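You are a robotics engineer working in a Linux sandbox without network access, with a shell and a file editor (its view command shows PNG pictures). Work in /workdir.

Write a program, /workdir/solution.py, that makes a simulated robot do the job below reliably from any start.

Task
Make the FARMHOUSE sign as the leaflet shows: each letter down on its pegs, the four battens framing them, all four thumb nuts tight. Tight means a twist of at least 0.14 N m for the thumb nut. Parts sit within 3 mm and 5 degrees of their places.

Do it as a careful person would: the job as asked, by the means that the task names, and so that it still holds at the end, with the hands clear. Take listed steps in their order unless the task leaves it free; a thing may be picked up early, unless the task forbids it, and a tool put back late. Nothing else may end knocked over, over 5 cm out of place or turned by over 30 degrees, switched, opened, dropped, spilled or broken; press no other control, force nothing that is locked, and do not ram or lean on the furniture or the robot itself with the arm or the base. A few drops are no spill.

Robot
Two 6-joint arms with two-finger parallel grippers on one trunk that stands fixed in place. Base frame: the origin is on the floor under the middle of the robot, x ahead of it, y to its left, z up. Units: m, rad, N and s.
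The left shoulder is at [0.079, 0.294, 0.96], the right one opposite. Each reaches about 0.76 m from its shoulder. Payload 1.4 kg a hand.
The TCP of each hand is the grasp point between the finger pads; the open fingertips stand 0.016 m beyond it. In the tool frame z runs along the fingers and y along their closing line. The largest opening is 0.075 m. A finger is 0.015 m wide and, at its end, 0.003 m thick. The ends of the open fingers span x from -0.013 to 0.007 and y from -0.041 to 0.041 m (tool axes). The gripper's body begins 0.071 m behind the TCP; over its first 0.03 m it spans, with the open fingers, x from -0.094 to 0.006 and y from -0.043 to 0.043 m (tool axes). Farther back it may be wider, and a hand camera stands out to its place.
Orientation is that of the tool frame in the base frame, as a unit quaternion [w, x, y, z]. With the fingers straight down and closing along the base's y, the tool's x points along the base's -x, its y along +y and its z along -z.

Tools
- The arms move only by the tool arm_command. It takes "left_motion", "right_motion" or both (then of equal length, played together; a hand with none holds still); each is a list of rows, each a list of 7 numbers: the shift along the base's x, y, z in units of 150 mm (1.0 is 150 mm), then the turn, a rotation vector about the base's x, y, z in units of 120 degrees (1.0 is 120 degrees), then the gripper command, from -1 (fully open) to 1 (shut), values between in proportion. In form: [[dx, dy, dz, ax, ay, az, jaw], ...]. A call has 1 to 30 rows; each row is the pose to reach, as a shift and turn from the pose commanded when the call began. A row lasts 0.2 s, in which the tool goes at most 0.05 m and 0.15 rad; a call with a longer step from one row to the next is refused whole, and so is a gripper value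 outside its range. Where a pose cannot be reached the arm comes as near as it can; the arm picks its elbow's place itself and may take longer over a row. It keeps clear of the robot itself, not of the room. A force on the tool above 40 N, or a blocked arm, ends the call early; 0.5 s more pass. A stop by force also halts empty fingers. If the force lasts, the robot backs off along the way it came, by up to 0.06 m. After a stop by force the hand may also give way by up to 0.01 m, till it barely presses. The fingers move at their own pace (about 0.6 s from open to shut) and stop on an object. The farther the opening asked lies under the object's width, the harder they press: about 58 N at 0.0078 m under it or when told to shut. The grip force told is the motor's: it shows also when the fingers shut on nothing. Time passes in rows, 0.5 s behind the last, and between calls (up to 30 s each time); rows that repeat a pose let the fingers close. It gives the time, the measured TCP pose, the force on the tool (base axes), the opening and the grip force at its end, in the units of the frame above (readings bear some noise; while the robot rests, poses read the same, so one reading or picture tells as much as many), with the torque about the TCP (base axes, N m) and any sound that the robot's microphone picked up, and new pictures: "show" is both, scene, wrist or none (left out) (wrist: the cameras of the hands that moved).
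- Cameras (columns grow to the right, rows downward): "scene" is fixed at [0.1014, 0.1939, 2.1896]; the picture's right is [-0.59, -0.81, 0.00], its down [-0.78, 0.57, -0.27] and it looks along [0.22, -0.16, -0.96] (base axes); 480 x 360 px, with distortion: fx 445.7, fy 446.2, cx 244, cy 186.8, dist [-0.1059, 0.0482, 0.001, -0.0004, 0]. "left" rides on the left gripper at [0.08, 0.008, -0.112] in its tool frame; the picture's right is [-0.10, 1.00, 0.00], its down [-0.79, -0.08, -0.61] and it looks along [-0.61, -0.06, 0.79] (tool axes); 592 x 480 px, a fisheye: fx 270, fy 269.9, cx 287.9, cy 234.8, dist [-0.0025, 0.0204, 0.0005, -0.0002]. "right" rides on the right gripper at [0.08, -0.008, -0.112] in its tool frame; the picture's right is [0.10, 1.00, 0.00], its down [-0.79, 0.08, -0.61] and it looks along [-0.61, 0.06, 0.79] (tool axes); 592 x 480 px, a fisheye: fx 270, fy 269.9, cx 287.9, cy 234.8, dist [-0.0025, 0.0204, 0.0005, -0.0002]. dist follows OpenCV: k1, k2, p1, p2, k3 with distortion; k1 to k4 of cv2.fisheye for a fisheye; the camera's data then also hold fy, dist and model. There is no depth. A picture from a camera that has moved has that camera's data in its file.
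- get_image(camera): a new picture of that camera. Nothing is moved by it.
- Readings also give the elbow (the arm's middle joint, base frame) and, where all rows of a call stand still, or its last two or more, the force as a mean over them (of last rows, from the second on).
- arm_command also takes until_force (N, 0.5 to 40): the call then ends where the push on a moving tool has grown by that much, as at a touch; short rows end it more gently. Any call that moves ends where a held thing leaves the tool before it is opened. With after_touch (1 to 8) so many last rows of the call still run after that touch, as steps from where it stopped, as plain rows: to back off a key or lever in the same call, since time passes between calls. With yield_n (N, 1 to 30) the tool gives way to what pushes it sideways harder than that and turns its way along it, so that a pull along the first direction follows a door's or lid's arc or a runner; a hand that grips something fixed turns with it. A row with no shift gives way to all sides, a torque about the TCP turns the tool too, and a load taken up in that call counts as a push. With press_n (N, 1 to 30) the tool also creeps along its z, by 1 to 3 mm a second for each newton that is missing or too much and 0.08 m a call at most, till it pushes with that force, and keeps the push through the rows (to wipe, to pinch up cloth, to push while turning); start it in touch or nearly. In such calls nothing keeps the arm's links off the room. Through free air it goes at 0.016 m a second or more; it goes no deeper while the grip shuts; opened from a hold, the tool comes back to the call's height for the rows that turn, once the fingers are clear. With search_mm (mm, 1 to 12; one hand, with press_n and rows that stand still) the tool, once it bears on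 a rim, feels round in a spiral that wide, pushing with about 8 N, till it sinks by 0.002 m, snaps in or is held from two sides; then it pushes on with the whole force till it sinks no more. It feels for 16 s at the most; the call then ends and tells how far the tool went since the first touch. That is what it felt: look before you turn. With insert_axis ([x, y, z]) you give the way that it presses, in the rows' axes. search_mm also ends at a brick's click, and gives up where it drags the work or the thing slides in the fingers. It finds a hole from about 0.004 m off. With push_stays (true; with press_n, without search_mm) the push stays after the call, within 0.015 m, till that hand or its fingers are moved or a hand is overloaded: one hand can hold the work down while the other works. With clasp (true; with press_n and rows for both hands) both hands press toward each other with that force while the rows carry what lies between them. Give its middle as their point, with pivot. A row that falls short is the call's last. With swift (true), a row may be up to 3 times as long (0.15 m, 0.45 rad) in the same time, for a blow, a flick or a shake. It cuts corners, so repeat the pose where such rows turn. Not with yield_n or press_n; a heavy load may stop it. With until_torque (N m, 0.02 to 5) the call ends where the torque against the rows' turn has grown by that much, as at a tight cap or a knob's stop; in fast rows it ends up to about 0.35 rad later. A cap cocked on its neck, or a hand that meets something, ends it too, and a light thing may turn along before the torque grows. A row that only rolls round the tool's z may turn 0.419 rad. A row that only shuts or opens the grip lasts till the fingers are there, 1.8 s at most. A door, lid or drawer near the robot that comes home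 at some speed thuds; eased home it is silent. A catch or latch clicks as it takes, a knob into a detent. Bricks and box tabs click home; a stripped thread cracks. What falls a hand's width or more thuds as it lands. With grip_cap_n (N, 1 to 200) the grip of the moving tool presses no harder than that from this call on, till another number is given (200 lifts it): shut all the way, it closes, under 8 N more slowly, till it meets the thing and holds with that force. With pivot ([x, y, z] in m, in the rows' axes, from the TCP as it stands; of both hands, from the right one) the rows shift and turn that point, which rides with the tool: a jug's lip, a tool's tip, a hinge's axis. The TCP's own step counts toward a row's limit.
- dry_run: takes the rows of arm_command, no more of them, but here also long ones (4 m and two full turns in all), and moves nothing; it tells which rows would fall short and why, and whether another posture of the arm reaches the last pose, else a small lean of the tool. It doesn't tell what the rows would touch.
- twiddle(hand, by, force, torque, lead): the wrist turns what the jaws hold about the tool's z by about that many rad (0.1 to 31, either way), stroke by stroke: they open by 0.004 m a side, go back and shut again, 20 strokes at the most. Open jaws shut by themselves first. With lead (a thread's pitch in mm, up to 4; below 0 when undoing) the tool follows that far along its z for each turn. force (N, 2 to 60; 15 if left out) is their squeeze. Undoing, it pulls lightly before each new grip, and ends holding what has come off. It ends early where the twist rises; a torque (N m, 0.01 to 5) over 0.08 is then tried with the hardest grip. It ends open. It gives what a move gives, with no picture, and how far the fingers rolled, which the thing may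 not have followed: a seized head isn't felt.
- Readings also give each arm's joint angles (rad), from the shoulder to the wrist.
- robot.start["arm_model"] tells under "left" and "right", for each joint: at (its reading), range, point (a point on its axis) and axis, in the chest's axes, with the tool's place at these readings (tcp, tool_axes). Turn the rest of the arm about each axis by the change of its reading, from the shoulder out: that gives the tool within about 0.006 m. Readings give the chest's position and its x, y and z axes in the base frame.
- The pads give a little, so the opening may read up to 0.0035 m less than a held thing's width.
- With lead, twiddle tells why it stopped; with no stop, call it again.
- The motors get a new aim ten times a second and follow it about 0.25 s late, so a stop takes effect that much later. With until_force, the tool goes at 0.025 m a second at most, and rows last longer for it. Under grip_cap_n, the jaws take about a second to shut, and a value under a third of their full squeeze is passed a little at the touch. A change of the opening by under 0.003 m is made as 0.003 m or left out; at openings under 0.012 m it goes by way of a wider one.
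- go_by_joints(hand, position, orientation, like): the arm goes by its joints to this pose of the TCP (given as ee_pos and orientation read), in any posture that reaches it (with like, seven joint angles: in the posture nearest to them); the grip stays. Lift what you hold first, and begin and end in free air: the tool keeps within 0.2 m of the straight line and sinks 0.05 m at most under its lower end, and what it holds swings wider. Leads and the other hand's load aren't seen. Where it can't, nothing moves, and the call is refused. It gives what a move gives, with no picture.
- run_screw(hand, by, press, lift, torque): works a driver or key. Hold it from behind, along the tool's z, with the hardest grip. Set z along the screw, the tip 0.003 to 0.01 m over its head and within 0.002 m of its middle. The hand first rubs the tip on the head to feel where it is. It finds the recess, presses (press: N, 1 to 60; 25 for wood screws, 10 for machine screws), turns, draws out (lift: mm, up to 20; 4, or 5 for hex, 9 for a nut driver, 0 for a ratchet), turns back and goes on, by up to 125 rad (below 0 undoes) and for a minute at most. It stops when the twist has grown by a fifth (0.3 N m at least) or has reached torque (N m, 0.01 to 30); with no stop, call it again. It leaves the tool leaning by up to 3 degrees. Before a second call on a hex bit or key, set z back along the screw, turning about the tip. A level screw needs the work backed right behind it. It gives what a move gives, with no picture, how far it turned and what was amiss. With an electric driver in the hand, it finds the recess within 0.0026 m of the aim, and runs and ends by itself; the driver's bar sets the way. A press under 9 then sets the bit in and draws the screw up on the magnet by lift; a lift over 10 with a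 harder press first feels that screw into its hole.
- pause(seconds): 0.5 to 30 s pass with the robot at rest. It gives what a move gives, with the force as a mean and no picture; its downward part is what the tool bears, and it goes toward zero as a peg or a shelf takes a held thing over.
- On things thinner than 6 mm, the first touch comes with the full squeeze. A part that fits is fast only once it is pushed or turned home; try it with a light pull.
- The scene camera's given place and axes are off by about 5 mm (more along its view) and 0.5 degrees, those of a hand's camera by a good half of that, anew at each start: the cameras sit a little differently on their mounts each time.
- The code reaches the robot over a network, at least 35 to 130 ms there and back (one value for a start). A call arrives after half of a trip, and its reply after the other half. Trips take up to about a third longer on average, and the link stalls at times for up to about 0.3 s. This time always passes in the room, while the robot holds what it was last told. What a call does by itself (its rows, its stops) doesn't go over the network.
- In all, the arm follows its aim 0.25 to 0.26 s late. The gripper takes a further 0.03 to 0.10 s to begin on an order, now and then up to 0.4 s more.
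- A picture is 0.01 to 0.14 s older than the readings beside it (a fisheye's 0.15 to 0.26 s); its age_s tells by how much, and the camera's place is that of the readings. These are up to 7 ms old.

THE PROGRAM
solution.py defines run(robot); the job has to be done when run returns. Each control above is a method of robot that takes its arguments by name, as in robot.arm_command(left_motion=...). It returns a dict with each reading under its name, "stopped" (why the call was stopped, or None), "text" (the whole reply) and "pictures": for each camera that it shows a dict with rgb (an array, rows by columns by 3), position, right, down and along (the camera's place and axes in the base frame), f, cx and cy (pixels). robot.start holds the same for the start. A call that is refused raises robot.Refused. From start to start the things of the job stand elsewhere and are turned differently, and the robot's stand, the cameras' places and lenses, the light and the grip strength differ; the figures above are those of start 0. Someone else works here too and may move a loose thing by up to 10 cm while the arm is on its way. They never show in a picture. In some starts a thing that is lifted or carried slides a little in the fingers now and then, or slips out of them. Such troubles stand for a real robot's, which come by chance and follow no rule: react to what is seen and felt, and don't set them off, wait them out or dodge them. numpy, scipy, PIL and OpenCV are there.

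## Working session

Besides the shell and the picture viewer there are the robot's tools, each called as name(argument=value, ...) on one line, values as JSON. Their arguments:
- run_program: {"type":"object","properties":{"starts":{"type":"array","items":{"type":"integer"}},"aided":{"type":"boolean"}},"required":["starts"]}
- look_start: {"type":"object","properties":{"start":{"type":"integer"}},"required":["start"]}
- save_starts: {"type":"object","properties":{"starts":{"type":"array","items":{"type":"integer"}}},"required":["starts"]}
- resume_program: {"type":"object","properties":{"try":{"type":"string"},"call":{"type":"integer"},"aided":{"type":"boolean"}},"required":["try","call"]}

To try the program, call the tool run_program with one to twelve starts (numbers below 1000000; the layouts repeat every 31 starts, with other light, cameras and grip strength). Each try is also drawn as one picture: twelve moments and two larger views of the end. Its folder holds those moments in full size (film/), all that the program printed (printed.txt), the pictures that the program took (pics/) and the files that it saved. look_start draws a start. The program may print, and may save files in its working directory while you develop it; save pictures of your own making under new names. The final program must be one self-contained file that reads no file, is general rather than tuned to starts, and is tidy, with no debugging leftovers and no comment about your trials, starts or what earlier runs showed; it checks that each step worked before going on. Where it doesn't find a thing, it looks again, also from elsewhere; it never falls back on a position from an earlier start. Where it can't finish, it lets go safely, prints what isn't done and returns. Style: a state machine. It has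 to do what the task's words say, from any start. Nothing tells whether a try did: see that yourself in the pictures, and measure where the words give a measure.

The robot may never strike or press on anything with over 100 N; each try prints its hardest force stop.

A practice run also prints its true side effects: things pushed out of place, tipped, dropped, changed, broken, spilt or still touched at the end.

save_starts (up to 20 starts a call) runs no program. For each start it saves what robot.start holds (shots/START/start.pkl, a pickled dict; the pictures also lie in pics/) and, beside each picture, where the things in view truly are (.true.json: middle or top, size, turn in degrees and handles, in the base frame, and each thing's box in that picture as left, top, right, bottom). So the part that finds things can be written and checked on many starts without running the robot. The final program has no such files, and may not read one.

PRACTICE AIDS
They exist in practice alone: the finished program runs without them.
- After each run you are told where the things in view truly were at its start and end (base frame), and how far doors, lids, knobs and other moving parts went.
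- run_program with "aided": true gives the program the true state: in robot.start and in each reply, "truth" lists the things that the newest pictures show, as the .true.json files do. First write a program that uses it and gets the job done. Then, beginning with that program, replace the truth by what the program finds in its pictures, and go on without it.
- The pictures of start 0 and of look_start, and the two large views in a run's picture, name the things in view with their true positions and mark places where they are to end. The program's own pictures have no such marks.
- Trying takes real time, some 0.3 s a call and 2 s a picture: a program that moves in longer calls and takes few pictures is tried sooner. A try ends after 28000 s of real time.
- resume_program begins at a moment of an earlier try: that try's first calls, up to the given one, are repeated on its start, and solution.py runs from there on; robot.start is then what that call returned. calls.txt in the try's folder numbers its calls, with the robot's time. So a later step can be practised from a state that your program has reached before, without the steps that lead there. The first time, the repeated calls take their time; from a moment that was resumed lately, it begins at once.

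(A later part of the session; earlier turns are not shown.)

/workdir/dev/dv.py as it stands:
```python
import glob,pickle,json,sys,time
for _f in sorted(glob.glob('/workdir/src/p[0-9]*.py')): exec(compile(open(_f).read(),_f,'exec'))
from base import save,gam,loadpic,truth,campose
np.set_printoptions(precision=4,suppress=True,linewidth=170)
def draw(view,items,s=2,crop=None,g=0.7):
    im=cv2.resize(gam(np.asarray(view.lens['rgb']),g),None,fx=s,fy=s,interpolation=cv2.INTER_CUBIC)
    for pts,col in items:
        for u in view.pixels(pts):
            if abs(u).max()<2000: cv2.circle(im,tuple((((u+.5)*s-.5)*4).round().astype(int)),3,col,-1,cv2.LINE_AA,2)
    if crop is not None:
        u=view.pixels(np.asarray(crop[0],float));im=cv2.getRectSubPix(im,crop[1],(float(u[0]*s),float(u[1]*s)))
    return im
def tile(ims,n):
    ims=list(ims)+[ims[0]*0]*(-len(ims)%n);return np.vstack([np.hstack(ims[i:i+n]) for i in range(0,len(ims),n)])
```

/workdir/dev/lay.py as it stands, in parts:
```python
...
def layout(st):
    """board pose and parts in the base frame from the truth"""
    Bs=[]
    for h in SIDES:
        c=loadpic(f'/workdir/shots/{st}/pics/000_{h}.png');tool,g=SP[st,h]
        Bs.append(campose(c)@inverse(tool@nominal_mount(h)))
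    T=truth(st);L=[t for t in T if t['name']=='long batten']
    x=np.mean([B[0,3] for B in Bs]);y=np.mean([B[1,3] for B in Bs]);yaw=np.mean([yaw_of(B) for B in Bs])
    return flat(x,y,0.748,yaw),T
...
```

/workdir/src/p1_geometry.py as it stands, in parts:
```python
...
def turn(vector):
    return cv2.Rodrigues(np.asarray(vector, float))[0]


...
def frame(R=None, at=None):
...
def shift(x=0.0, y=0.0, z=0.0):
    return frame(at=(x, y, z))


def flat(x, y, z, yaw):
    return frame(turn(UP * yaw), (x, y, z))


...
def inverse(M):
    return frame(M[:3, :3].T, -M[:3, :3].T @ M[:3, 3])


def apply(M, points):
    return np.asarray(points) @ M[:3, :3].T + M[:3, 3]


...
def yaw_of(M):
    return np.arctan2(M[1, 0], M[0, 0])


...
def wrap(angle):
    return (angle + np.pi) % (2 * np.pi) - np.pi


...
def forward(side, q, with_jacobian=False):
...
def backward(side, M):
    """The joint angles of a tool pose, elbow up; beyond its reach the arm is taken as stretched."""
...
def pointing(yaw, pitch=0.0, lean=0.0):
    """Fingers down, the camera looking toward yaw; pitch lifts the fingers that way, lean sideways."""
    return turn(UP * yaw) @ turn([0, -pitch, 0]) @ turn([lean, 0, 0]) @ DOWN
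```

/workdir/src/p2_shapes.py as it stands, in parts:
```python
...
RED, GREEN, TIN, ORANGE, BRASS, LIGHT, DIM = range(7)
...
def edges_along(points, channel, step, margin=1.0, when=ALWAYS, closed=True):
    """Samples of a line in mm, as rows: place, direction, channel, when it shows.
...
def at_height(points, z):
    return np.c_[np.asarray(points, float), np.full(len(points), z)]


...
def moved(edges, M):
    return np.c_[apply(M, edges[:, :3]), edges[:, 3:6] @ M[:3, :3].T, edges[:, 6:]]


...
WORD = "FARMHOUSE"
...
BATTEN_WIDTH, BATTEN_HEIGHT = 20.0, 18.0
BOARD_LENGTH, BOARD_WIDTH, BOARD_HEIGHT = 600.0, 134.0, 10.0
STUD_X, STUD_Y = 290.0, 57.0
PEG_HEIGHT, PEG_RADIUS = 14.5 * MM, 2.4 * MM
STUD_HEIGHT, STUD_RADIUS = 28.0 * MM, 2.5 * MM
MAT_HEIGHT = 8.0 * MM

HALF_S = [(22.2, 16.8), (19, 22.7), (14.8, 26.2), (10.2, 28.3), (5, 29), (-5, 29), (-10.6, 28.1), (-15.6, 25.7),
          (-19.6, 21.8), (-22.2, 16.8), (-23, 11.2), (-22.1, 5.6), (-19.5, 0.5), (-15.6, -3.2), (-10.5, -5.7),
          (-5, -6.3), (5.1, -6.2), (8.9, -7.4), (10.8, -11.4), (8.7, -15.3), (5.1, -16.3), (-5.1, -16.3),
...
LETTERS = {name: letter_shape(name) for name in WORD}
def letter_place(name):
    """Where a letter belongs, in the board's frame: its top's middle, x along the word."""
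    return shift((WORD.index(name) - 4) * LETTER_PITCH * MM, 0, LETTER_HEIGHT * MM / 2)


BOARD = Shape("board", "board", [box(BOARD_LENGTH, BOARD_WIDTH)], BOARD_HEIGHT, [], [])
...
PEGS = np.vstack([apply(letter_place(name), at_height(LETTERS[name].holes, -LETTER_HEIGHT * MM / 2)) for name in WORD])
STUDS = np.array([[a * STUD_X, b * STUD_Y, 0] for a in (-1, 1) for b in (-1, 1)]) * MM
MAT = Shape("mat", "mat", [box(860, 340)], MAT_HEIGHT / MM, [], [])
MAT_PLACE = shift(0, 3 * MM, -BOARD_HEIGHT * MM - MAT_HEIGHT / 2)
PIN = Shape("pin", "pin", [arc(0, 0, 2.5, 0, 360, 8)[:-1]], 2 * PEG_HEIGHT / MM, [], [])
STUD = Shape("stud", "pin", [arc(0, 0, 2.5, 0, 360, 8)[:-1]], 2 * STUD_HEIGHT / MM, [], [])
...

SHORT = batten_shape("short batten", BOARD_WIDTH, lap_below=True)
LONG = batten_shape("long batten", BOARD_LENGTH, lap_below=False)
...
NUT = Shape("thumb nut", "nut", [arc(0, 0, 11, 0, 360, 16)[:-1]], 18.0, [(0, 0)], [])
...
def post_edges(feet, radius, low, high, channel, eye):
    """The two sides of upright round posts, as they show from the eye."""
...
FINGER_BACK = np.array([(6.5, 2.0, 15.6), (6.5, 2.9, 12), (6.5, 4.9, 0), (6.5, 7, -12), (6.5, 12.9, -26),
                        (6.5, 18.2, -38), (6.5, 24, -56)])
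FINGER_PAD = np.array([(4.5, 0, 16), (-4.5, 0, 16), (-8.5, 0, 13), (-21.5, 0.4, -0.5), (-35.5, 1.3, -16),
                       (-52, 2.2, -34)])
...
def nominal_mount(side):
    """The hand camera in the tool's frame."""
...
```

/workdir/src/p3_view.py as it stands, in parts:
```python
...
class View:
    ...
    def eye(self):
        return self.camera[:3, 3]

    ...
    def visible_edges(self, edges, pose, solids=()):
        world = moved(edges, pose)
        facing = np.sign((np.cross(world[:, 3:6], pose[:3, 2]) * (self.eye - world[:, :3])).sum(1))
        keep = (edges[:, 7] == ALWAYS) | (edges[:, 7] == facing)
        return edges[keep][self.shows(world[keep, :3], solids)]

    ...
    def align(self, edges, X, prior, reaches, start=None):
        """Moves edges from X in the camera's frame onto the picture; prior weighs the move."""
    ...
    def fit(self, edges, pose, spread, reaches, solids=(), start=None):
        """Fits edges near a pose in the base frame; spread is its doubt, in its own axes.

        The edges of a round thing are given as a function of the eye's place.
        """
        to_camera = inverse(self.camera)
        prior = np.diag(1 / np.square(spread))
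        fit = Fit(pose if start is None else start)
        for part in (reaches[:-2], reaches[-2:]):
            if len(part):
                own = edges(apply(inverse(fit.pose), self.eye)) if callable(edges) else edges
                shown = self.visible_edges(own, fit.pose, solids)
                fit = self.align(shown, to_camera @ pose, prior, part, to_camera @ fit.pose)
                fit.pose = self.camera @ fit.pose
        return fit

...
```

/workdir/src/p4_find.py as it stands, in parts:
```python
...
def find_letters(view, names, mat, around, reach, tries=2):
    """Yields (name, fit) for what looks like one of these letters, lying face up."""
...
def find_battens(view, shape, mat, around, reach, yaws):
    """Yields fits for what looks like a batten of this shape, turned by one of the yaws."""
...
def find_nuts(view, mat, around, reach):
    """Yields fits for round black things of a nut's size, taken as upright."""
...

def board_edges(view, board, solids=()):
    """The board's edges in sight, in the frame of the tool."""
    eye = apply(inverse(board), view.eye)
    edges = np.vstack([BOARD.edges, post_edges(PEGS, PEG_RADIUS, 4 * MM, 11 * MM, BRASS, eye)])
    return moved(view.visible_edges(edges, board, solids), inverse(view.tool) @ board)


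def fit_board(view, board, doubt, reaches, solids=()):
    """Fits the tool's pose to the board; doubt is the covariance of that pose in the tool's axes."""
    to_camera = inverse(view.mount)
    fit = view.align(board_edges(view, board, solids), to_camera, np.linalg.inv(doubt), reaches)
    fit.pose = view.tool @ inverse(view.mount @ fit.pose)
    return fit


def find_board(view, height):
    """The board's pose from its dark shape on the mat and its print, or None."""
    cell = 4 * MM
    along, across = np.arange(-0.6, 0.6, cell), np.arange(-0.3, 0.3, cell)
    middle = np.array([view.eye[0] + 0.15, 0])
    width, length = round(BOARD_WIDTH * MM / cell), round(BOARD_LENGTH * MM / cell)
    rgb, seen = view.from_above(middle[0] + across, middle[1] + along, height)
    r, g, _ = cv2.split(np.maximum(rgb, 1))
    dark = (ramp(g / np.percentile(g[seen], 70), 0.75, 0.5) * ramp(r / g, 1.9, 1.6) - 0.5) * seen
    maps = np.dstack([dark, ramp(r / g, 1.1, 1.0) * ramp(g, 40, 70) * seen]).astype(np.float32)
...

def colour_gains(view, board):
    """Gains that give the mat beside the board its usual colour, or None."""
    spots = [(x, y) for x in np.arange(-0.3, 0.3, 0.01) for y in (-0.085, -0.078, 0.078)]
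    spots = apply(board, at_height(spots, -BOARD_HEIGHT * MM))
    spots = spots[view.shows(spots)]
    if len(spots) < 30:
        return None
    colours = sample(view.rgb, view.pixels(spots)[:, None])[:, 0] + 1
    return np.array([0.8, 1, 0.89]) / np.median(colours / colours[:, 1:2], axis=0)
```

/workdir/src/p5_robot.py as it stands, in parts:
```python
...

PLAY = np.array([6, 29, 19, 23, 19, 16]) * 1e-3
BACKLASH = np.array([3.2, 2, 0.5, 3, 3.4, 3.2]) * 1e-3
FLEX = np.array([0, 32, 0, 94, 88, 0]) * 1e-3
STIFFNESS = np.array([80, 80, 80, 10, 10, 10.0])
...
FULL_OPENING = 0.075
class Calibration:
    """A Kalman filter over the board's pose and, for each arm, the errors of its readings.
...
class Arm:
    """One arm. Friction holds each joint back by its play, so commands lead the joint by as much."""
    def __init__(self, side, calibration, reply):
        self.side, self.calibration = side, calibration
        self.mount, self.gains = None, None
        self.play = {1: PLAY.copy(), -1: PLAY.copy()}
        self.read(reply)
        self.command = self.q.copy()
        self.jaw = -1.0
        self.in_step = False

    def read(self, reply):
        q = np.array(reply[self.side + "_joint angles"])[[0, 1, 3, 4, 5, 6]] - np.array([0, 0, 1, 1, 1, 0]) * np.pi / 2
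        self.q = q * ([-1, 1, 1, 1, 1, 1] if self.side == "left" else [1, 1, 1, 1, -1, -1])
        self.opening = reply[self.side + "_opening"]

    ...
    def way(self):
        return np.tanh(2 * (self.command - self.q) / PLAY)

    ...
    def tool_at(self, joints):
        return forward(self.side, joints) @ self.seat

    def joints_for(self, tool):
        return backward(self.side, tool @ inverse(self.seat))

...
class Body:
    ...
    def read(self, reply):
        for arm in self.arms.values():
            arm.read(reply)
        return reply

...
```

View /workdir/v/lay0.png

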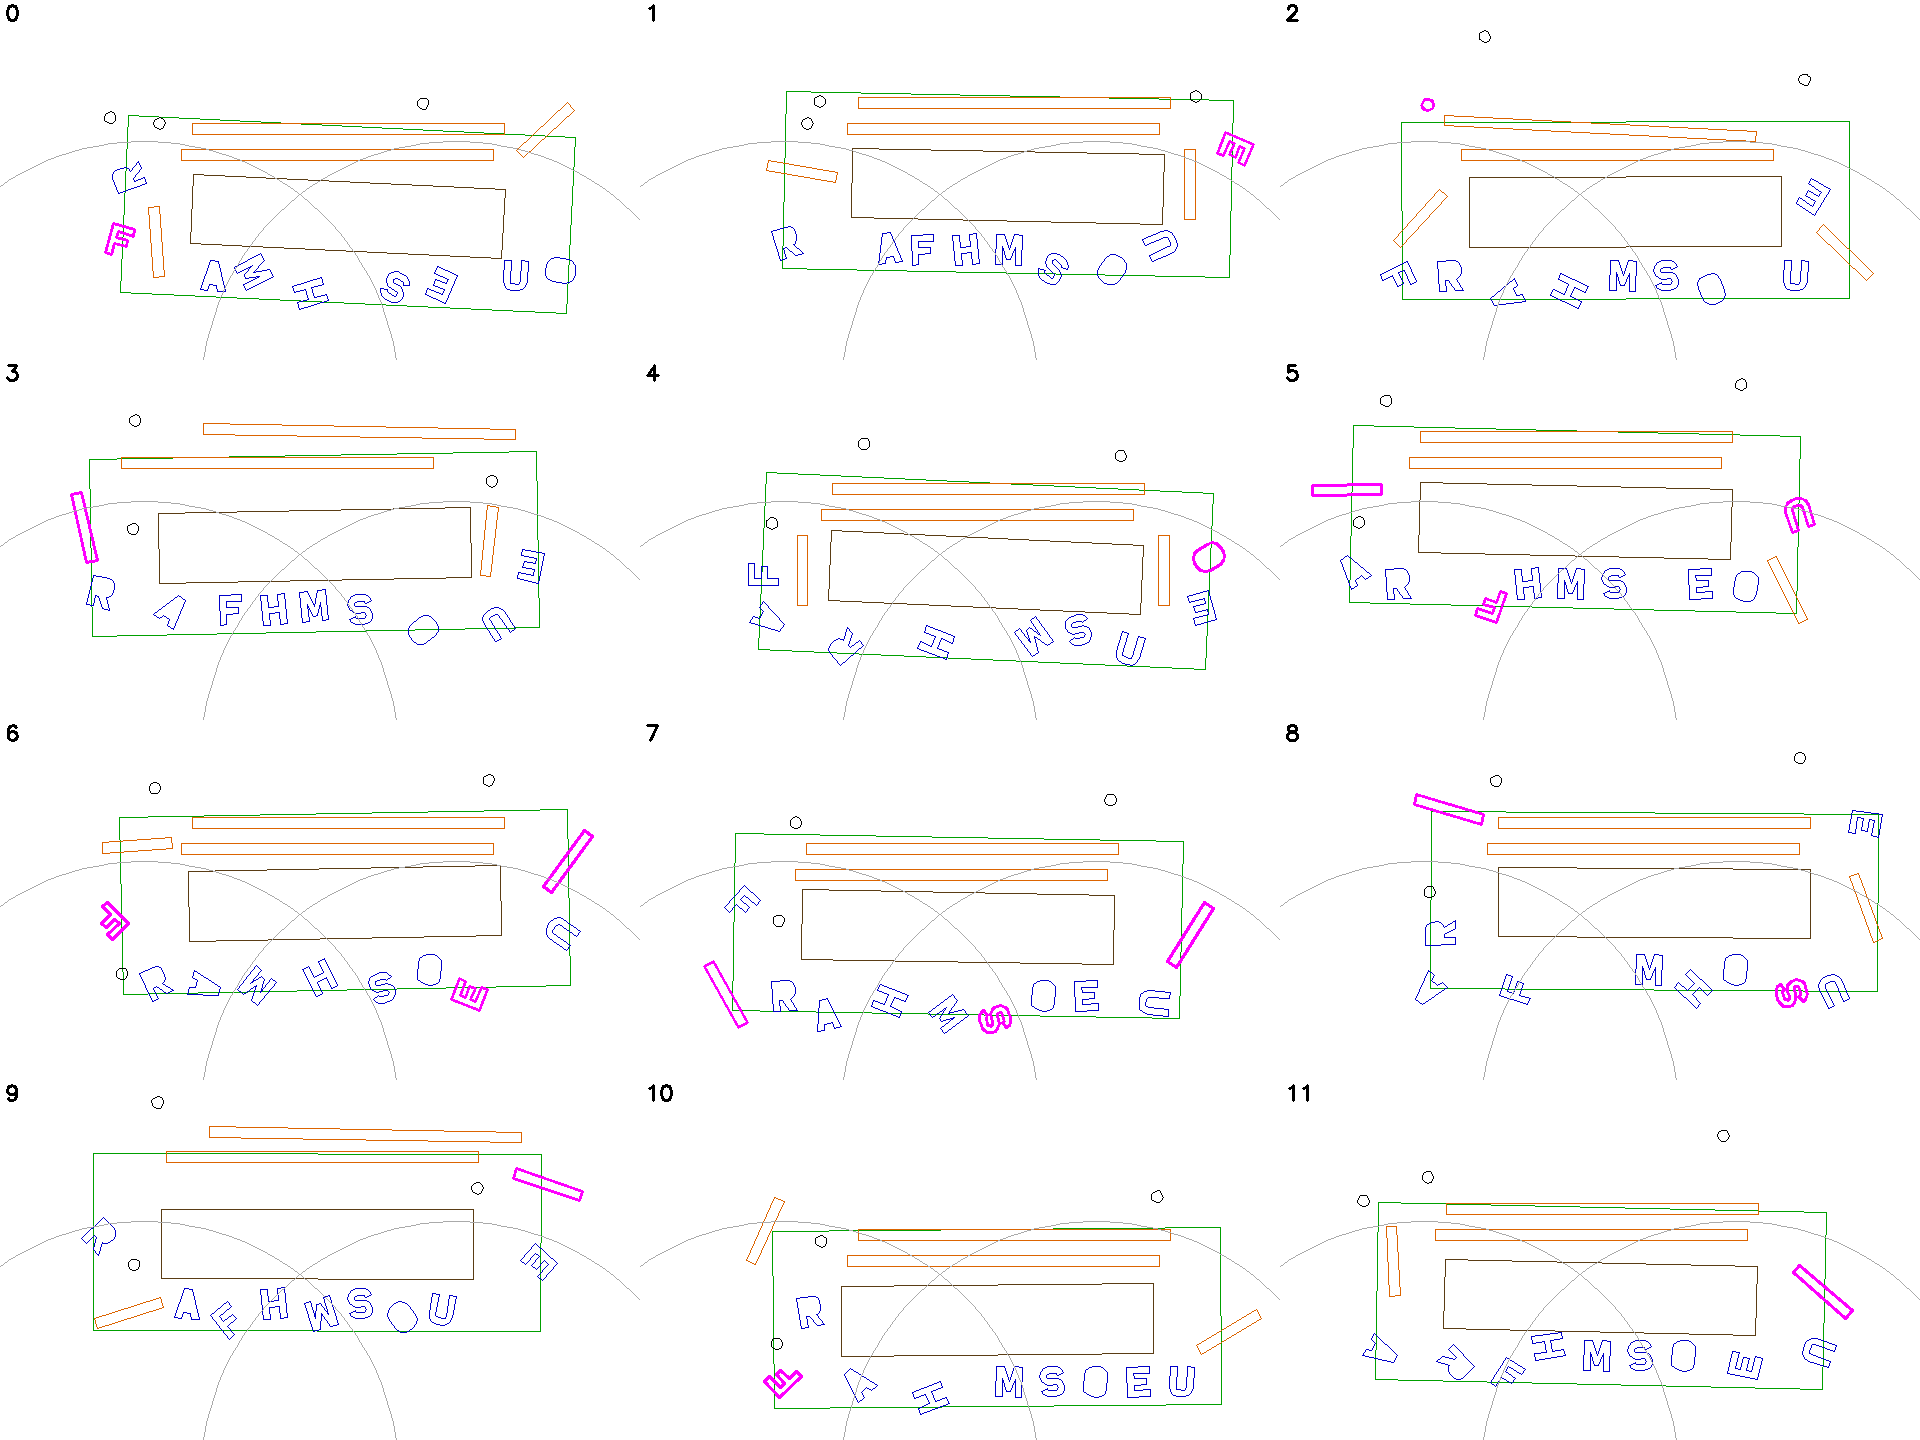

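```bash
cd /workdir; mkdir -p old; cp -r src old/src_a; python3 - <<'E'
import re
p='src/p4_find.py';s=open(p).read()
a=s.index('def board_edges');b=s.index('def find_board')
s=s[:a]+'''def fit_board(view, doubt, reaches, solids=(), landmarks=()):
    """Fits the tool's pose to the board and to (shape, pose) landmarks on it.

    The doubt is the covariance of that pose in the tool's axes.
    """
    edges = np.vstack([BOARD.edges, post_edges(PEGS, PEG_RADIUS, 4 * MM, 11 * MM, BRASS, view.eye)])
    rows = [view.visible_edges(edges, np.eye(4), solids)]
    for shape, pose in landmarks:
        others = [solid for solid in solids if solid[1] is not pose]
        rows.append(moved(view.visible_edges(shape.edges[::2], pose, others), pose))
    fit = view.align(moved(np.vstack(rows), inverse(view.tool)), inverse(view.mount), np.linalg.inv(doubt), reaches)
    fit.pose = inverse(view.mount @ fit.pose)
    return fit


'''+s[b:]
s=s.replace('''"""The board's pose from its dark shape on the mat and its print, or None."""''','''"""The board's pose from its dark shape on the mat and its print, or None; the view is in the base frame."""''')
s=s.replace('def colour_gains(view, board):','def colour_gains(view):').replace('spots = apply(board, at_height(spots, -BOARD_HEIGHT * MM))','spots = at_height(spots, MAT_Z)')
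open(p,'w').write(s)
p='src/p2_shapes.py';s=open(p).read()
s=s.replace('MAT_HEIGHT = 8.0 * MM\n','MAT_HEIGHT = 8.0 * MM\nMAT_Z = -BOARD_HEIGHT * MM\nTABLE_Z = MAT_Z - MAT_HEIGHT\n')
s=s.replace('MAT_PLACE = shift(0, 3 * MM, -BOARD_HEIGHT * MM - MAT_HEIGHT / 2)','MAT_PLACE = shift(0, 3 * MM, MAT_Z - MAT_HEIGHT / 2)')
open(p,'w').write(s)
p='src/p3_view.py';s=open(p).read()
s=s.replace('Fits edges near a pose in the base frame; spread','Fits edges near a pose; spread')
open(p,'w').write(s)
p='src/p5_robot.py';s=open(p).read()
s=s.replace('FLEX = np.array([0, 32,','FLEX = np.array([0, 45,')
s=s.replace('self.play = {1: PLAY.copy(), -1: PLAY.copy()}','self.play = {1: PLAY - SAG, -1: PLAY + SAG}')
s=s.replace('PLAY = np.array([6, 29, 19, 23, 19, 16]) * 1e-3','PLAY = np.array([6, 29, 15, 22.5, 18.5, 15]) * 1e-3\nSAG = np.array([0, 5, 1, 2.5, 0, 0]) * 1e-3')
s=s.replace('''        return forward(self.side, joints) @ self.seat
''','''        """The tool's pose in the board's frame."""
        return inverse(self.calibration.board) @ forward(self.side, joints) @ self.seat
''')
s=s.replace('return backward(self.side, tool @ inverse(self.seat))','return backward(self.side, self.calibration.board @ tool @ inverse(self.seat))')
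open(p,'w').write(s)
E
cat > src/p6_plan.py <<'E'
# ---------------------------------------------------------------- the table and what lies on it

BOARD_SOLID = (BOARD, shift(z=MAT_Z / 2))
PINS = [(PIN, frame(at=foot)) for foot in PEGS] + [(STUD, frame(at=foot)) for foot in STUDS]
PLACES = {LETTERS[name]: [letter_place(name)] for name in WORD}
PLACES[SHORT] = [flat(side * STUD_X * MM, 0, SHORT.height / 2, np.pi / 2) for side in (-1, 1)]
PLACES[LONG] = [shift(0, side * STUD_Y * MM, LONG.height / 2) for side in (-1, 1)]
PLACES[NUT] = [frame(at=foot + UP * (LONG.height + NUT.height / 2)) for foot in STUDS]
STEPS = ("letter", "short batten", "long batten", "nut")


def gap_to(solids, points):
    """The least distance of points from (shape, pose) solids, up to 30 mm."""
    least = 30 * MM
    low, high = points.min(0), points.max(0)
    for shape, pose in solids:
        centre = pose[:3, 3]
        if norm(centre - np.clip(centre, low, high)) < shape.radius + shape.height + least:
            least = min(least, shape.gap((points - centre) @ pose[:3, :3]).min())
    return least


def height_above_ground(points):
    return min(points[:, 2].min() - TABLE_Z, gap_to([BOARD_SOLID, (MAT, MAT_PLACE)], points))


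def on_table(pose):
    x, y, z = pose[:3, 3]
    return abs(x) < 0.62 and -0.21 < y < 0.42 and TABLE_Z - 8 * MM < z < 50 * MM


class Part:
    """A part of the kit: its pose in the board's frame, if known, and the place it has been put on."""

    def __init__(self, shape):
        self.shape = shape
        self.pose, self.merit, self.place = None, 0.0, None
        self.last_seen = None
        self.failures = 0

    def forget(self):
        if self.pose is not None:
            self.last_seen = self.pose[:3, 3]
        self.pose, self.merit, self.place = None, 0.0, None

    def covers(self, shape, pose):
        """Whether another thing at that pose would be this one, seen again."""
        offset = pose[:3, 3] - self.pose[:3, 3]
        return ((norm(offset[:2]) < 20 * MM and abs(offset[2]) < 11 * MM)
                or self.shape.gap(apply(inverse(self.pose), pose[:3, 3])) < 5 * MM
                or shape.gap(apply(inverse(pose), self.pose[:3, 3])) < 5 * MM)


class Table:
    """What is known of the parts."""

    def __init__(self):
        self.parts = [Part(shape) for shape, places in PLACES.items() for _ in places]

    def solids(self, but=None):
        return [(part.shape, part.pose) for part in self.parts if part.pose is not None and part is not but]

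    def landmarks(self):
        return [(part.shape, part.pose) for part in self.parts if part.place is not None and part.shape is not NUT]

    def missing(self):
        return [part for part in self.parts if part.pose is None]

    def open_parts(self):
        """The parts of the first step that is not done."""
        for kind in STEPS:
            parts = [part for part in self.parts if part.shape.kind == kind and part.place is None]
            if parts:
                return parts
        return []

    def free_places(self, shape):
        return [place for place in PLACES[shape] if not any(part.place is place for part in self.parts)]

    def note(self, shape, fit):
        """Takes in a sighting, unless a better one contradicts it."""
        rivals = [part for part in self.parts if part.pose is not None and part.covers(shape, fit.pose)]
        if not on_table(fit.pose) or any(part.place is not None or part.merit >= fit.merit for part in rivals):
            return
        loose = [part for part in self.parts if part.shape is shape and part.place is None]
        own = min(loose, key=lambda part: (part not in rivals, part.merit), default=None)
        if own is not None and own.merit < fit.merit:
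            for part in rivals:
                part.forget()
            own.pose, own.merit = fit.pose, fit.merit

    def search(self, view, around, reach, floor=MAT_Z):
        """Looks in a picture for the kinds of parts that are missing or doubtful."""
        wanted = {part.shape for part in self.parts if part.place is None
                  and (part.pose is None or (part.shape.kind == "letter" and part.merit < 0.6 * len(part.shape.edges)))}
        names = [name for name in WORD if LETTERS[name] in wanted]
        found = [(LETTERS[name], fit) for name, fit in find_letters(view, names, floor, around, reach)] if names else []
        if SHORT in wanted:
            found += [(SHORT, fit) for fit in find_battens(view, SHORT, floor, around, reach + 0.05, np.arange(0, 180, 4) * DEG)]
        if LONG in wanted:
            found += [(LONG, fit) for fit in find_battens(view, LONG, floor, around, 0.35, np.arange(-21, 21.1, 1.5) * DEG)]
        if NUT in wanted:
            found += [(NUT, fit) for fit in find_nuts(view, floor, around, reach + 0.05)]
        for shape, fit in sorted(found, key=lambda pair: -pair[1].merit):
            if fit.share > 0.75:
                self.note(shape, fit)


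# ---------------------------------------------------------------- planning holds and moves

PAD = np.array([0, 0, 10 * MM])
HOVER = 35 * MM
PITCHES = np.array([10, 0, 20, 30, 40, -12]) * DEG


def hand_outline():
    """Points in mm on one finger, with the jaws shut, and on the hand's body and camera."""
    finger = []
    for z in (16, 12, 8, 4, 0, -6, -12, -20, -28, -38):
        thickness = np.interp(z, FINGER_BACK[::-1, 2], FINGER_BACK[::-1, 1])
        far = np.interp(z, FINGER_PAD[:0:-1, 2], FINGER_PAD[:0:-1, 0]) - 1
        finger += [(x, y, z) for x in np.linspace(far, 6.5, int((6.5 - far) / (4 if z > -10 else 8)) + 2) for y in (0, thickness)]
    body = [(x, y, -56) for x in np.linspace(-94, 12, 8) for y in np.linspace(-62, 62, 9)]
    camera = [(x, y, z) for x in (68, 94) for y in (-21, 0, 21) for z in (-99, -123)]
    return np.array(finger) * MM, np.array(body + camera) * MM


FINGER_POINTS, BODY_POINTS = hand_outline()


def hand_points(opening):
    finger = FINGER_POINTS + [0, opening / 2, 0]
    return np.vstack([finger, finger * [1, -1, 1], BODY_POINTS])


def reach_cost(arm, tool):
    """How awkward a pose is for an arm; infinite where it is out of reach or too near the trunk."""
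    room = arm.room(arm.joints_for(tool))
    body = apply(arm.calibration.board @ tool, BODY_POINTS)
    inward = -body[:, 1] * np.sign(SHOULDER[arm.side][1])
    if room < 0.01 or inward.max() > 0.24 or body[inward > -0.25, 0].min(initial=1) < 0.14:
        return np.inf
    return 8 * max(0.2 - room, 0)


def pose_cost(arm, tool):
    """The reach cost of a pose together with the way up from it."""
    cost = reach_cost(arm, tool)
    return cost if np.isinf(cost) else max(cost, reach_cost(arm, shift(z=HOVER) @ tool))


class Hold:
    """A way to hold a part: the tool in the part's frame as it comes to grip, and once it has gripped."""

    def __init__(self, shape, grip, flip, pitch, lean=0.0, rise=0.0):
        x, y, closing, width = grip
        self.width, self.lean = width * MM, lean
        height = -shape.height / 2 + rise + (9.5 + 6.5 * abs(np.sin(pitch)) - 6 * (1 - np.cos(pitch))) * MM
        yaw = (closing - 90 + flip) * DEG
        self.tool = frame(pointing(yaw, pitch), (x * MM, y * MM, height)) @ frame(at=-PAD)
        about = np.array([x * MM, y * MM, height + 12 * MM * abs(np.sin(lean))])
        leaning = turn(lean * np.array([np.cos(yaw), np.sin(yaw), 0]))
        self.coming = frame(leaning @ pointing(yaw, pitch), about) @ frame(at=-PAD)
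        self.opening = min(self.width + 16 * MM, FULL_OPENING)
        self.cost = 1.5 * abs(pitch - 8 * DEG) + 6 * abs(lean) + rise / (3 * MM)


def holds_on(shape, grips, leans=(0.0,)):
    for rank, grip in enumerate(grips):
        for flip in (0, 180):
            for pitch in PITCHES:
                for lean in leans:
                    for rise in (0, 3 * MM):
                        hold = Hold(shape, grip, flip, pitch, lean, rise)
                        hold.cost += 0.2 * rank
                        yield hold


class Plan:
    """Which arms take a part by which holds, and where to; place is None for a stop on the way."""

    def __init__(self, part, holds, goal, place, cost):
        self.part, self.holds, self.goal, self.place, self.cost = part, holds, goal, place, cost


class Planner:
    def __init__(self, table, arms):
        self.table, self.arms = table, arms
        self.refused = []

    def obstacles(self, part, pose):
        return self.table.solids(but=part) + PINS + ([BOARD_SOLID] if pose[2, 3] < 5 * MM else [])

    def pick_cost(self, arm, part, pose, hold):
        """The cost of taking a part with a hold; sets the hold's opening to what leaves most room."""
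        tool = pose @ hold.coming
        cost = pose_cost(arm, tool)
        if np.isinf(cost):
            return cost
        solids, best = self.obstacles(part, pose) + [(part.shape, pose)], -1
        for spare in (16, 11, 7):
            opening = min(hold.width + spare * MM, FULL_OPENING)
            points = apply(tool, hand_points(opening))
            gap = gap_to(solids, points) if height_above_ground(points) > 1.5 * MM else -1
            if gap > best:
                best, hold.opening = gap, opening
            if best > 5 * MM:
                break
        tried = sum(side == arm.side and norm(six(inverse(other) @ tool) * [1, 1, 1, 0.1, 0.1, 0.1]) < 0.02
                    for side, other in self.refused)
        return cost + hold.cost + 2 * tried + max(6 - best / MM, 0) ** 2 / 6 if best > 1 * MM else np.inf

    def put_cost(self, arm, part, goal, tool_in_part, width):
        tool = goal @ tool_in_part
        cost = pose_cost(arm, tool)
        if np.isinf(cost):
            return cost
        points = apply(tool, hand_points(width + 5 * MM))
        gap = gap_to(self.obstacles(part, goal), points)
        if gap < 0.5 * MM or height_above_ground(points) < 0.5 * MM:
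            return np.inf
        return cost + max(4 - gap / MM, 0) ** 2 / 6

    def picks(self, part, pose, leaning):
        """For each team of arms, the holds that each of them can get, cheapest first."""
        shape = part.shape
        leans = np.array([0, 8, -8, 16, -16, 24, -24, 32, -32] if leaning and shape in (SHORT, LONG) else [0]) * DEG
        for team in [self.arms] if shape is LONG else [[arm] for arm in self.arms]:
            options = {}
            for arm in team:
                holds = holds_on(shape, self.grips(arm, shape, pose), leans)
                if shape is LONG:
                    holds = [hold for hold in holds if hold.tool[0, 0] * hold.tool[0, 3] > 0]
                costs = [(self.pick_cost(arm, part, pose, hold), hold) for hold in holds]
                options[arm] = sorted((pair for pair in costs if np.isfinite(pair[0])), key=lambda pair: pair[0])
            if all(options.values()):
                yield options

    @staticmethod
    def grips(arm, shape, pose):
        if shape is LONG:
            end = np.sign(pose[0, 0]) * (-1 if arm.side == "left" else 1)
            return [(end * x, 0, 90, BATTEN_WIDTH) for x in (245, 225)]
        return shape.grips

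    def best(self, part, picks, goals):
        """The cheapest plan that takes a part to one of the (goal, place) pairs, or None."""
        best = None
        for options in picks:
            for goal, place in goals:
                holds, total = {}, 0.0
                for arm, own in options.items():
                    least = np.inf
                    for cost, hold in own:
                        if cost < least:
                            cost += self.put_cost(arm, part, goal, hold.tool, hold.width)
                            if cost < least:
                                least, holds[arm] = cost, hold
                    total += least / len(options)
                if np.isfinite(total) and (best is None or total < best.cost):
                    best = Plan(part, holds, goal, place, total)
        return best

    def goals(self, shape):
        turns = (0, np.pi) if shape.symmetric else (0,)
        return [(place @ flat(0, 0, 0, yaw), place) for place in self.table.free_places(shape) for yaw in turns]

    def direct(self, part, pose):
        return self.best(part, list(self.picks(part, pose, leaning=False)), self.goals(part.shape))

    def stops(self, part):
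        """Free poses on the mat for a part, those nearest to where it belongs first."""
        shape = part.shape
        spots = [(x, -0.118) for x in np.arange(-0.36, 0.361, 0.02)]
        spots += [(side * 0.365, y) for side in (-1, 1) for y in np.arange(-0.1, 0.11, 0.025)]
        homes = np.array([place[:2, 3] for place in self.table.free_places(shape)] or [part.pose[:2, 3]])
        spots.sort(key=lambda spot: norm(homes - spot, axis=1).min() + 0.3 * norm(part.pose[:2, 3] - spot))
        solids = self.table.solids(but=part) + [BOARD_SOLID]
        rim = at_height(edges_along(at_height(shape.loops[0], 0), TIN, 6.0, 0.0)[:, :2], 0)
        for x, y in spots:
            poses = [flat(x, y, MAT_Z + shape.height / 2, yaw) for yaw in np.arange(0, 360, 30) * DEG]
            poses = [pose for pose in poses if gap_to(solids, apply(pose, rim)) > 13 * MM
                     and (np.abs(apply(inverse(MAT_PLACE) @ pose, rim)[:, :2]) < MAT.outline.max(0) + 4 * MM).all()]
            if poses:
                yield poses

    def by_way_of_a_stop(self, part):
        """A plan that first lays a part down where it can be taken better, or None."""
        picks, best = list(self.picks(part, part.pose, leaning=True)), None
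        if not picks:
            return None
        for count, poses in enumerate(self.stops(part)):
            for pose in poses:
                first = self.best(part, picks, [(pose, None)])
                second = first and (best is None or first.cost < best.cost) and self.direct(part, pose)
                if second and (best is None or first.cost + second.cost < best.cost):
                    first.cost += second.cost
                    best = first
            if best and count >= 1:
                break
        return best

    def plan(self, part):
        direct = self.direct(part, part.pose)
        if direct and direct.cost < 3:
            return direct
        other = self.by_way_of_a_stop(part)
        return other if other and (not direct or other.cost + 1.5 < direct.cost) else direct

    @staticmethod
    def viewpoint(arm, spot, distance, yaw=None):
        """A pose from which the arm's camera sees a spot well, or None."""
        sight = np.array([-np.sin(20 * DEG), 0, np.cos(20 * DEG)])
        best, least = None, np.inf
        for own in np.arange(0, 360, 30) * DEG:
            for pitch in np.array([-25, -10, 5, 20, 35]) * DEG:
                R = pointing(own, pitch)
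                for stretch in (1, 1.25, 1.55):
                    tool = frame(R, spot - R @ (stretch * distance * sight + nominal_mount(arm.side)[:3, 3]))
                    cost = abs(pitch + 10 * DEG) + 2 * (stretch - 1)
                    cost += 0.3 * abs(arm.joints_for(tool)[5]) if yaw is None else abs(wrap(own - yaw))
                    if cost < least and apply(tool, hand_points(FULL_OPENING))[:, 2].min() > 55 * MM:
                        cost += reach_cost(arm, tool)
                        if cost < least:
                            best, least = tool, cost
        return best
E
cat > dev/pl1.py <<'E'
from lay import *
def fake(st):
    B,T=layout(st);cal=Calibration();cal.state[:4]=[*B[:3,3],yaw_of(B)]
    arms=[Arm(s,cal,{s+'_joint angles':[0,0,0,1.57,1.57,1.57,0],s+'_opening':.075}) for s in SIDES]
    tb=Table()
    for t in T:
        n=t['name'];sh=LETTERS[n[4].upper()] if 'letter' in n else SHORT if 'short' in n else LONG if 'long' in n else NUT if 'nut' in n else None
        if sh is None: continue
        M=inverse(B)@flat(*t['centre'],t['yaw']*DEG)
        if t['tilt']>3 and sh is not NUT:
            q=apply(inverse(MAT_PLACE),M[:3,3])[:2];o=np.abs(q)-MAT.outline.max(0);d=np.zeros(3);d[o.argmax()]=np.sign(q[o.argmax()])
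            M[:3,:3]=turn(np.cross(UP,d)*t['tilt']*DEG)@M[:3,:3]
        ps=[p for p in tb.parts if p.shape is sh and p.pose is None]
        if ps and not any(p.pose is not None and p.covers(sh,M) for p in tb.parts): ps[0].pose=M;ps[0].merit=100
    return tb,arms,Planner(tb,arms)
def desc(pl):
    return '%s%s:%s%.1f'%(pl.part.shape.name[0] if pl.part.shape.kind=='letter' else pl.part.shape.name[:2],'' if pl.place is not None else '*',''.join(a.side[0]+('(%d)'%round(h.lean/DEG) if h.lean else '') for a,h in pl.holds.items()),pl.cost)
if __name__=='__main__':
  for st in (map(int,sys.argv[1:]) if sys.argv[1:] else range(31)):
    tb,arms,P=fake(st);t0=time.time();o=[]
    for k in range(30):
        ps=[p for p in tb.open_parts() if p.pose is not None and p.shape is not NUT]
        if not ps:
            un=[p for p in tb.open_parts() if p.shape is not NUT]
            if not un: break
            for p in un: p.place=tb.free_places(p.shape)[0];p.pose=p.place;o.append('?'+p.shape.name[:2])
            continue
        ps.sort(key=lambda p:abs(PLACES[p.shape][0][0,3])+(p.pose[1,3] if p.shape is LONG else 0));pl=None
        for p in ps:
            pl=P.direct(p,p.pose)
            if pl and pl.cost<2.5: break
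        else:
            pls=[x for x in(P.plan(p) for p in ps) if x];pl=min(pls,key=lambda x:x.cost,default=None)
        if pl is None: o.append('STUCK'+str([p.shape.name for p in ps]));break
        o.append(desc(pl));pl.part.pose=pl.goal;pl.part.place=pl.place
    print(st,*o,'%.0fs'%(time.time()-t0),flush=True)
E
cd dev; timeout 550 python3 pl1.py 0 1 2 3 9
```

```text
0 H:r0.1 M:l0.1 O:r0.1 R:l0.1 U:r0.3 A:l0.2 S:r0.2 F:l0.4 E:r0.4 sh:l0.1 sh:r1.3 lo:lr0.1 lo:lr0.3 1s
1 H:r0.1 M:r0.1 O:r0.2 R:l0.1 A:l0.1 S:r0.2 F:l0.3 E:r1.0 U*:r0.3 U:r0.1 sh:l0.1 sh:r0.1 lo:lr0.3 lo*:l(16)r(-16)2.0 lo:lr0.1 2s
2 H:r0.1 M:l0.1 O:r0.2 R:l0.2 U:r0.2 A:r0.3 S:r0.1 F:l0.4 E:r0.3 sh:l0.1 sh:r0.1 lo:lr0.1 lo*:l(8)r0.5 lo:lr0.1 1s
3 H:r0.1 M:l0.1 O:r0.1 R:l0.1 U:r2.4 A:l0.1 S:r0.1 F:l0.3 E:r0.3 sh:l0.1 sh:r0.1 lo*:l(16)r(-16)1.8 lo:lr0.1 lo*:l(32)r(-24)6.1 lo:lr0.1 2s
9 H:r0.1 M:l1.7 O:r0.1 R:l0.1 U:r0.1 A:l0.1 S:r0.1 F:l0.3 E:r0.3 sh:l0.1 sh*:r(-16)2.5 sh:r0.1 lo*:l(24)r(-24)4.6 lo:lr0.1 STUCK['long batten'] 2s
```

```bash
cd /workdir/dev; timeout 550 python3 pl1.py | sed -E 's/ [A-Za-z]+:(l|r|lr)0\.[0-9]//g'; python3 - <<'E'
from lay import *
for st in range(31):
    B,T=layout(st)
    print(st,(B[:2,3]).round(2),[(t['centre'][:2],t['centre'][2],t['yaw']) for t in T if t['name']=='long batten' and t['centre'][0]>0.64])
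E
```

```text
0 sh:r1.3 1s
1 E:r1.0 U*:r0.3 lo*:l(16)r(-16)2.0 2s
2 lo*:l(8)r0.5 1s
3 U:r2.4 lo*:l(16)r(-16)1.8 lo*:l(32)r(-24)6.1 2s
4 A:l1.7 STUCK['S'] 0s
5 U*:r0.1 sh:l2.0 lo*:l(16)r(-16)1.8 lo*:l(24)r(-24)4.4 2s
6 lo*:l(16)r(-16)1.8 1s
7 S*:l0.4 1s
8 A*:l0.8 E*:r1.3 sh*:l(-32)6.8 lo*:l(16)r(-16)2.0 2s
9 M:l1.7 sh*:r(-16)2.5 lo*:l(24)r(-24)4.6 STUCK['long batten'] 2s
10 F:l1.4 sh*:l(-16)1.8 1s
11 A*:l0.6 1s
12 U*:r0.1 lo*:l(16)r(-16)1.8 1s
13 lo*:l(16)r(-16)2.6 lo*:l(24)r(-24)5.5 2s
14 sh*:r(16)1.8 1s
15 A*:l1.3 1s
16 lo*:l(16)r(-16)1.8 lo:lr2.6 1s
17 A*:l1.2 sh*:r(-8)1.2 lo*:l(16)r(-16)1.8 2s
18 E:r2.4 sh*:r(-16)2.2 1s
19 U*:r0.1 A*:l0.8 3s
20 U*:r0.1 A*:l0.5 sh:r1.4 sh*:l(-16)3.6 lo*:l(16)r(-16)1.8 3s
21 U*:r0.3 A*:l0.4 2s
22 A:l1.2 F*:r1.5 1s
23 R*:l0.9 sh*:r(-16)2.8 lo*:l(24)r(-24)6.4 lo*:l(16)r(-16)2.6 3s
24 M:r1.0 U:r1.3 lo*:l(16)r(-16)1.8 1s
25 E:r2.5 sh*:l(-24)5.2 lo*:l(24)r(-8)2.7 1s
26 A:l1.3 1s
27 lo*:l(16)r(-16)1.8 1s
28 F:l1.7 U*:r0.1 1s
29 M*:l0.1 lo*:l(16)r(-16)1.8 5s
30 1s
0 [ 0.41 -0.09] []
1 [ 0.46 -0.13] []
2 [ 0.41 -0.09] []
3 [ 0.47 -0.03] [([0.684, -0.115], 0.739, 89.0)]
4 [ 0.41 -0.09] []
5 [0.51 0.01] [([0.674, 0.007], 0.747, -90.0)]
6 [ 0.47 -0.09] []
7 [ 0.42 -0.03] []
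8 [ 0.47 -0.14] []
9 [ 0.51 -0.03] [([0.674, -0.043], 0.747, -90.0), ([0.717, -0.126], 0.739, -91.0)]
10 [ 0.36 -0.11] []
11 [ 0.4  -0.04] []
12 [ 0.47 -0.09] []
13 [ 0.46 -0.18] [([0.67, -0.149], 0.739, -91.0)]
14 [ 0.41 -0.04] []
15 [ 0.42 -0.03] []
16 [ 0.48 -0.09] []
17 [ 0.47 -0.04] []
18 [ 0.42 -0.04] []
19 [ 0.41 -0.09] []
20 [ 0.46 -0.1 ] []
21 [ 0.42 -0.04] []
22 [ 0.35 -0.04] []
23 [0.52 0.01] []
24 [ 0.46 -0.04] []
25 [0.46 0.  ] []
26 [ 0.41 -0.13] []
27 [ 0.47 -0.09] []
28 [ 0.42 -0.13] []
29 [ 0.47 -0.03] []
30 [0.43 0.02] []
```

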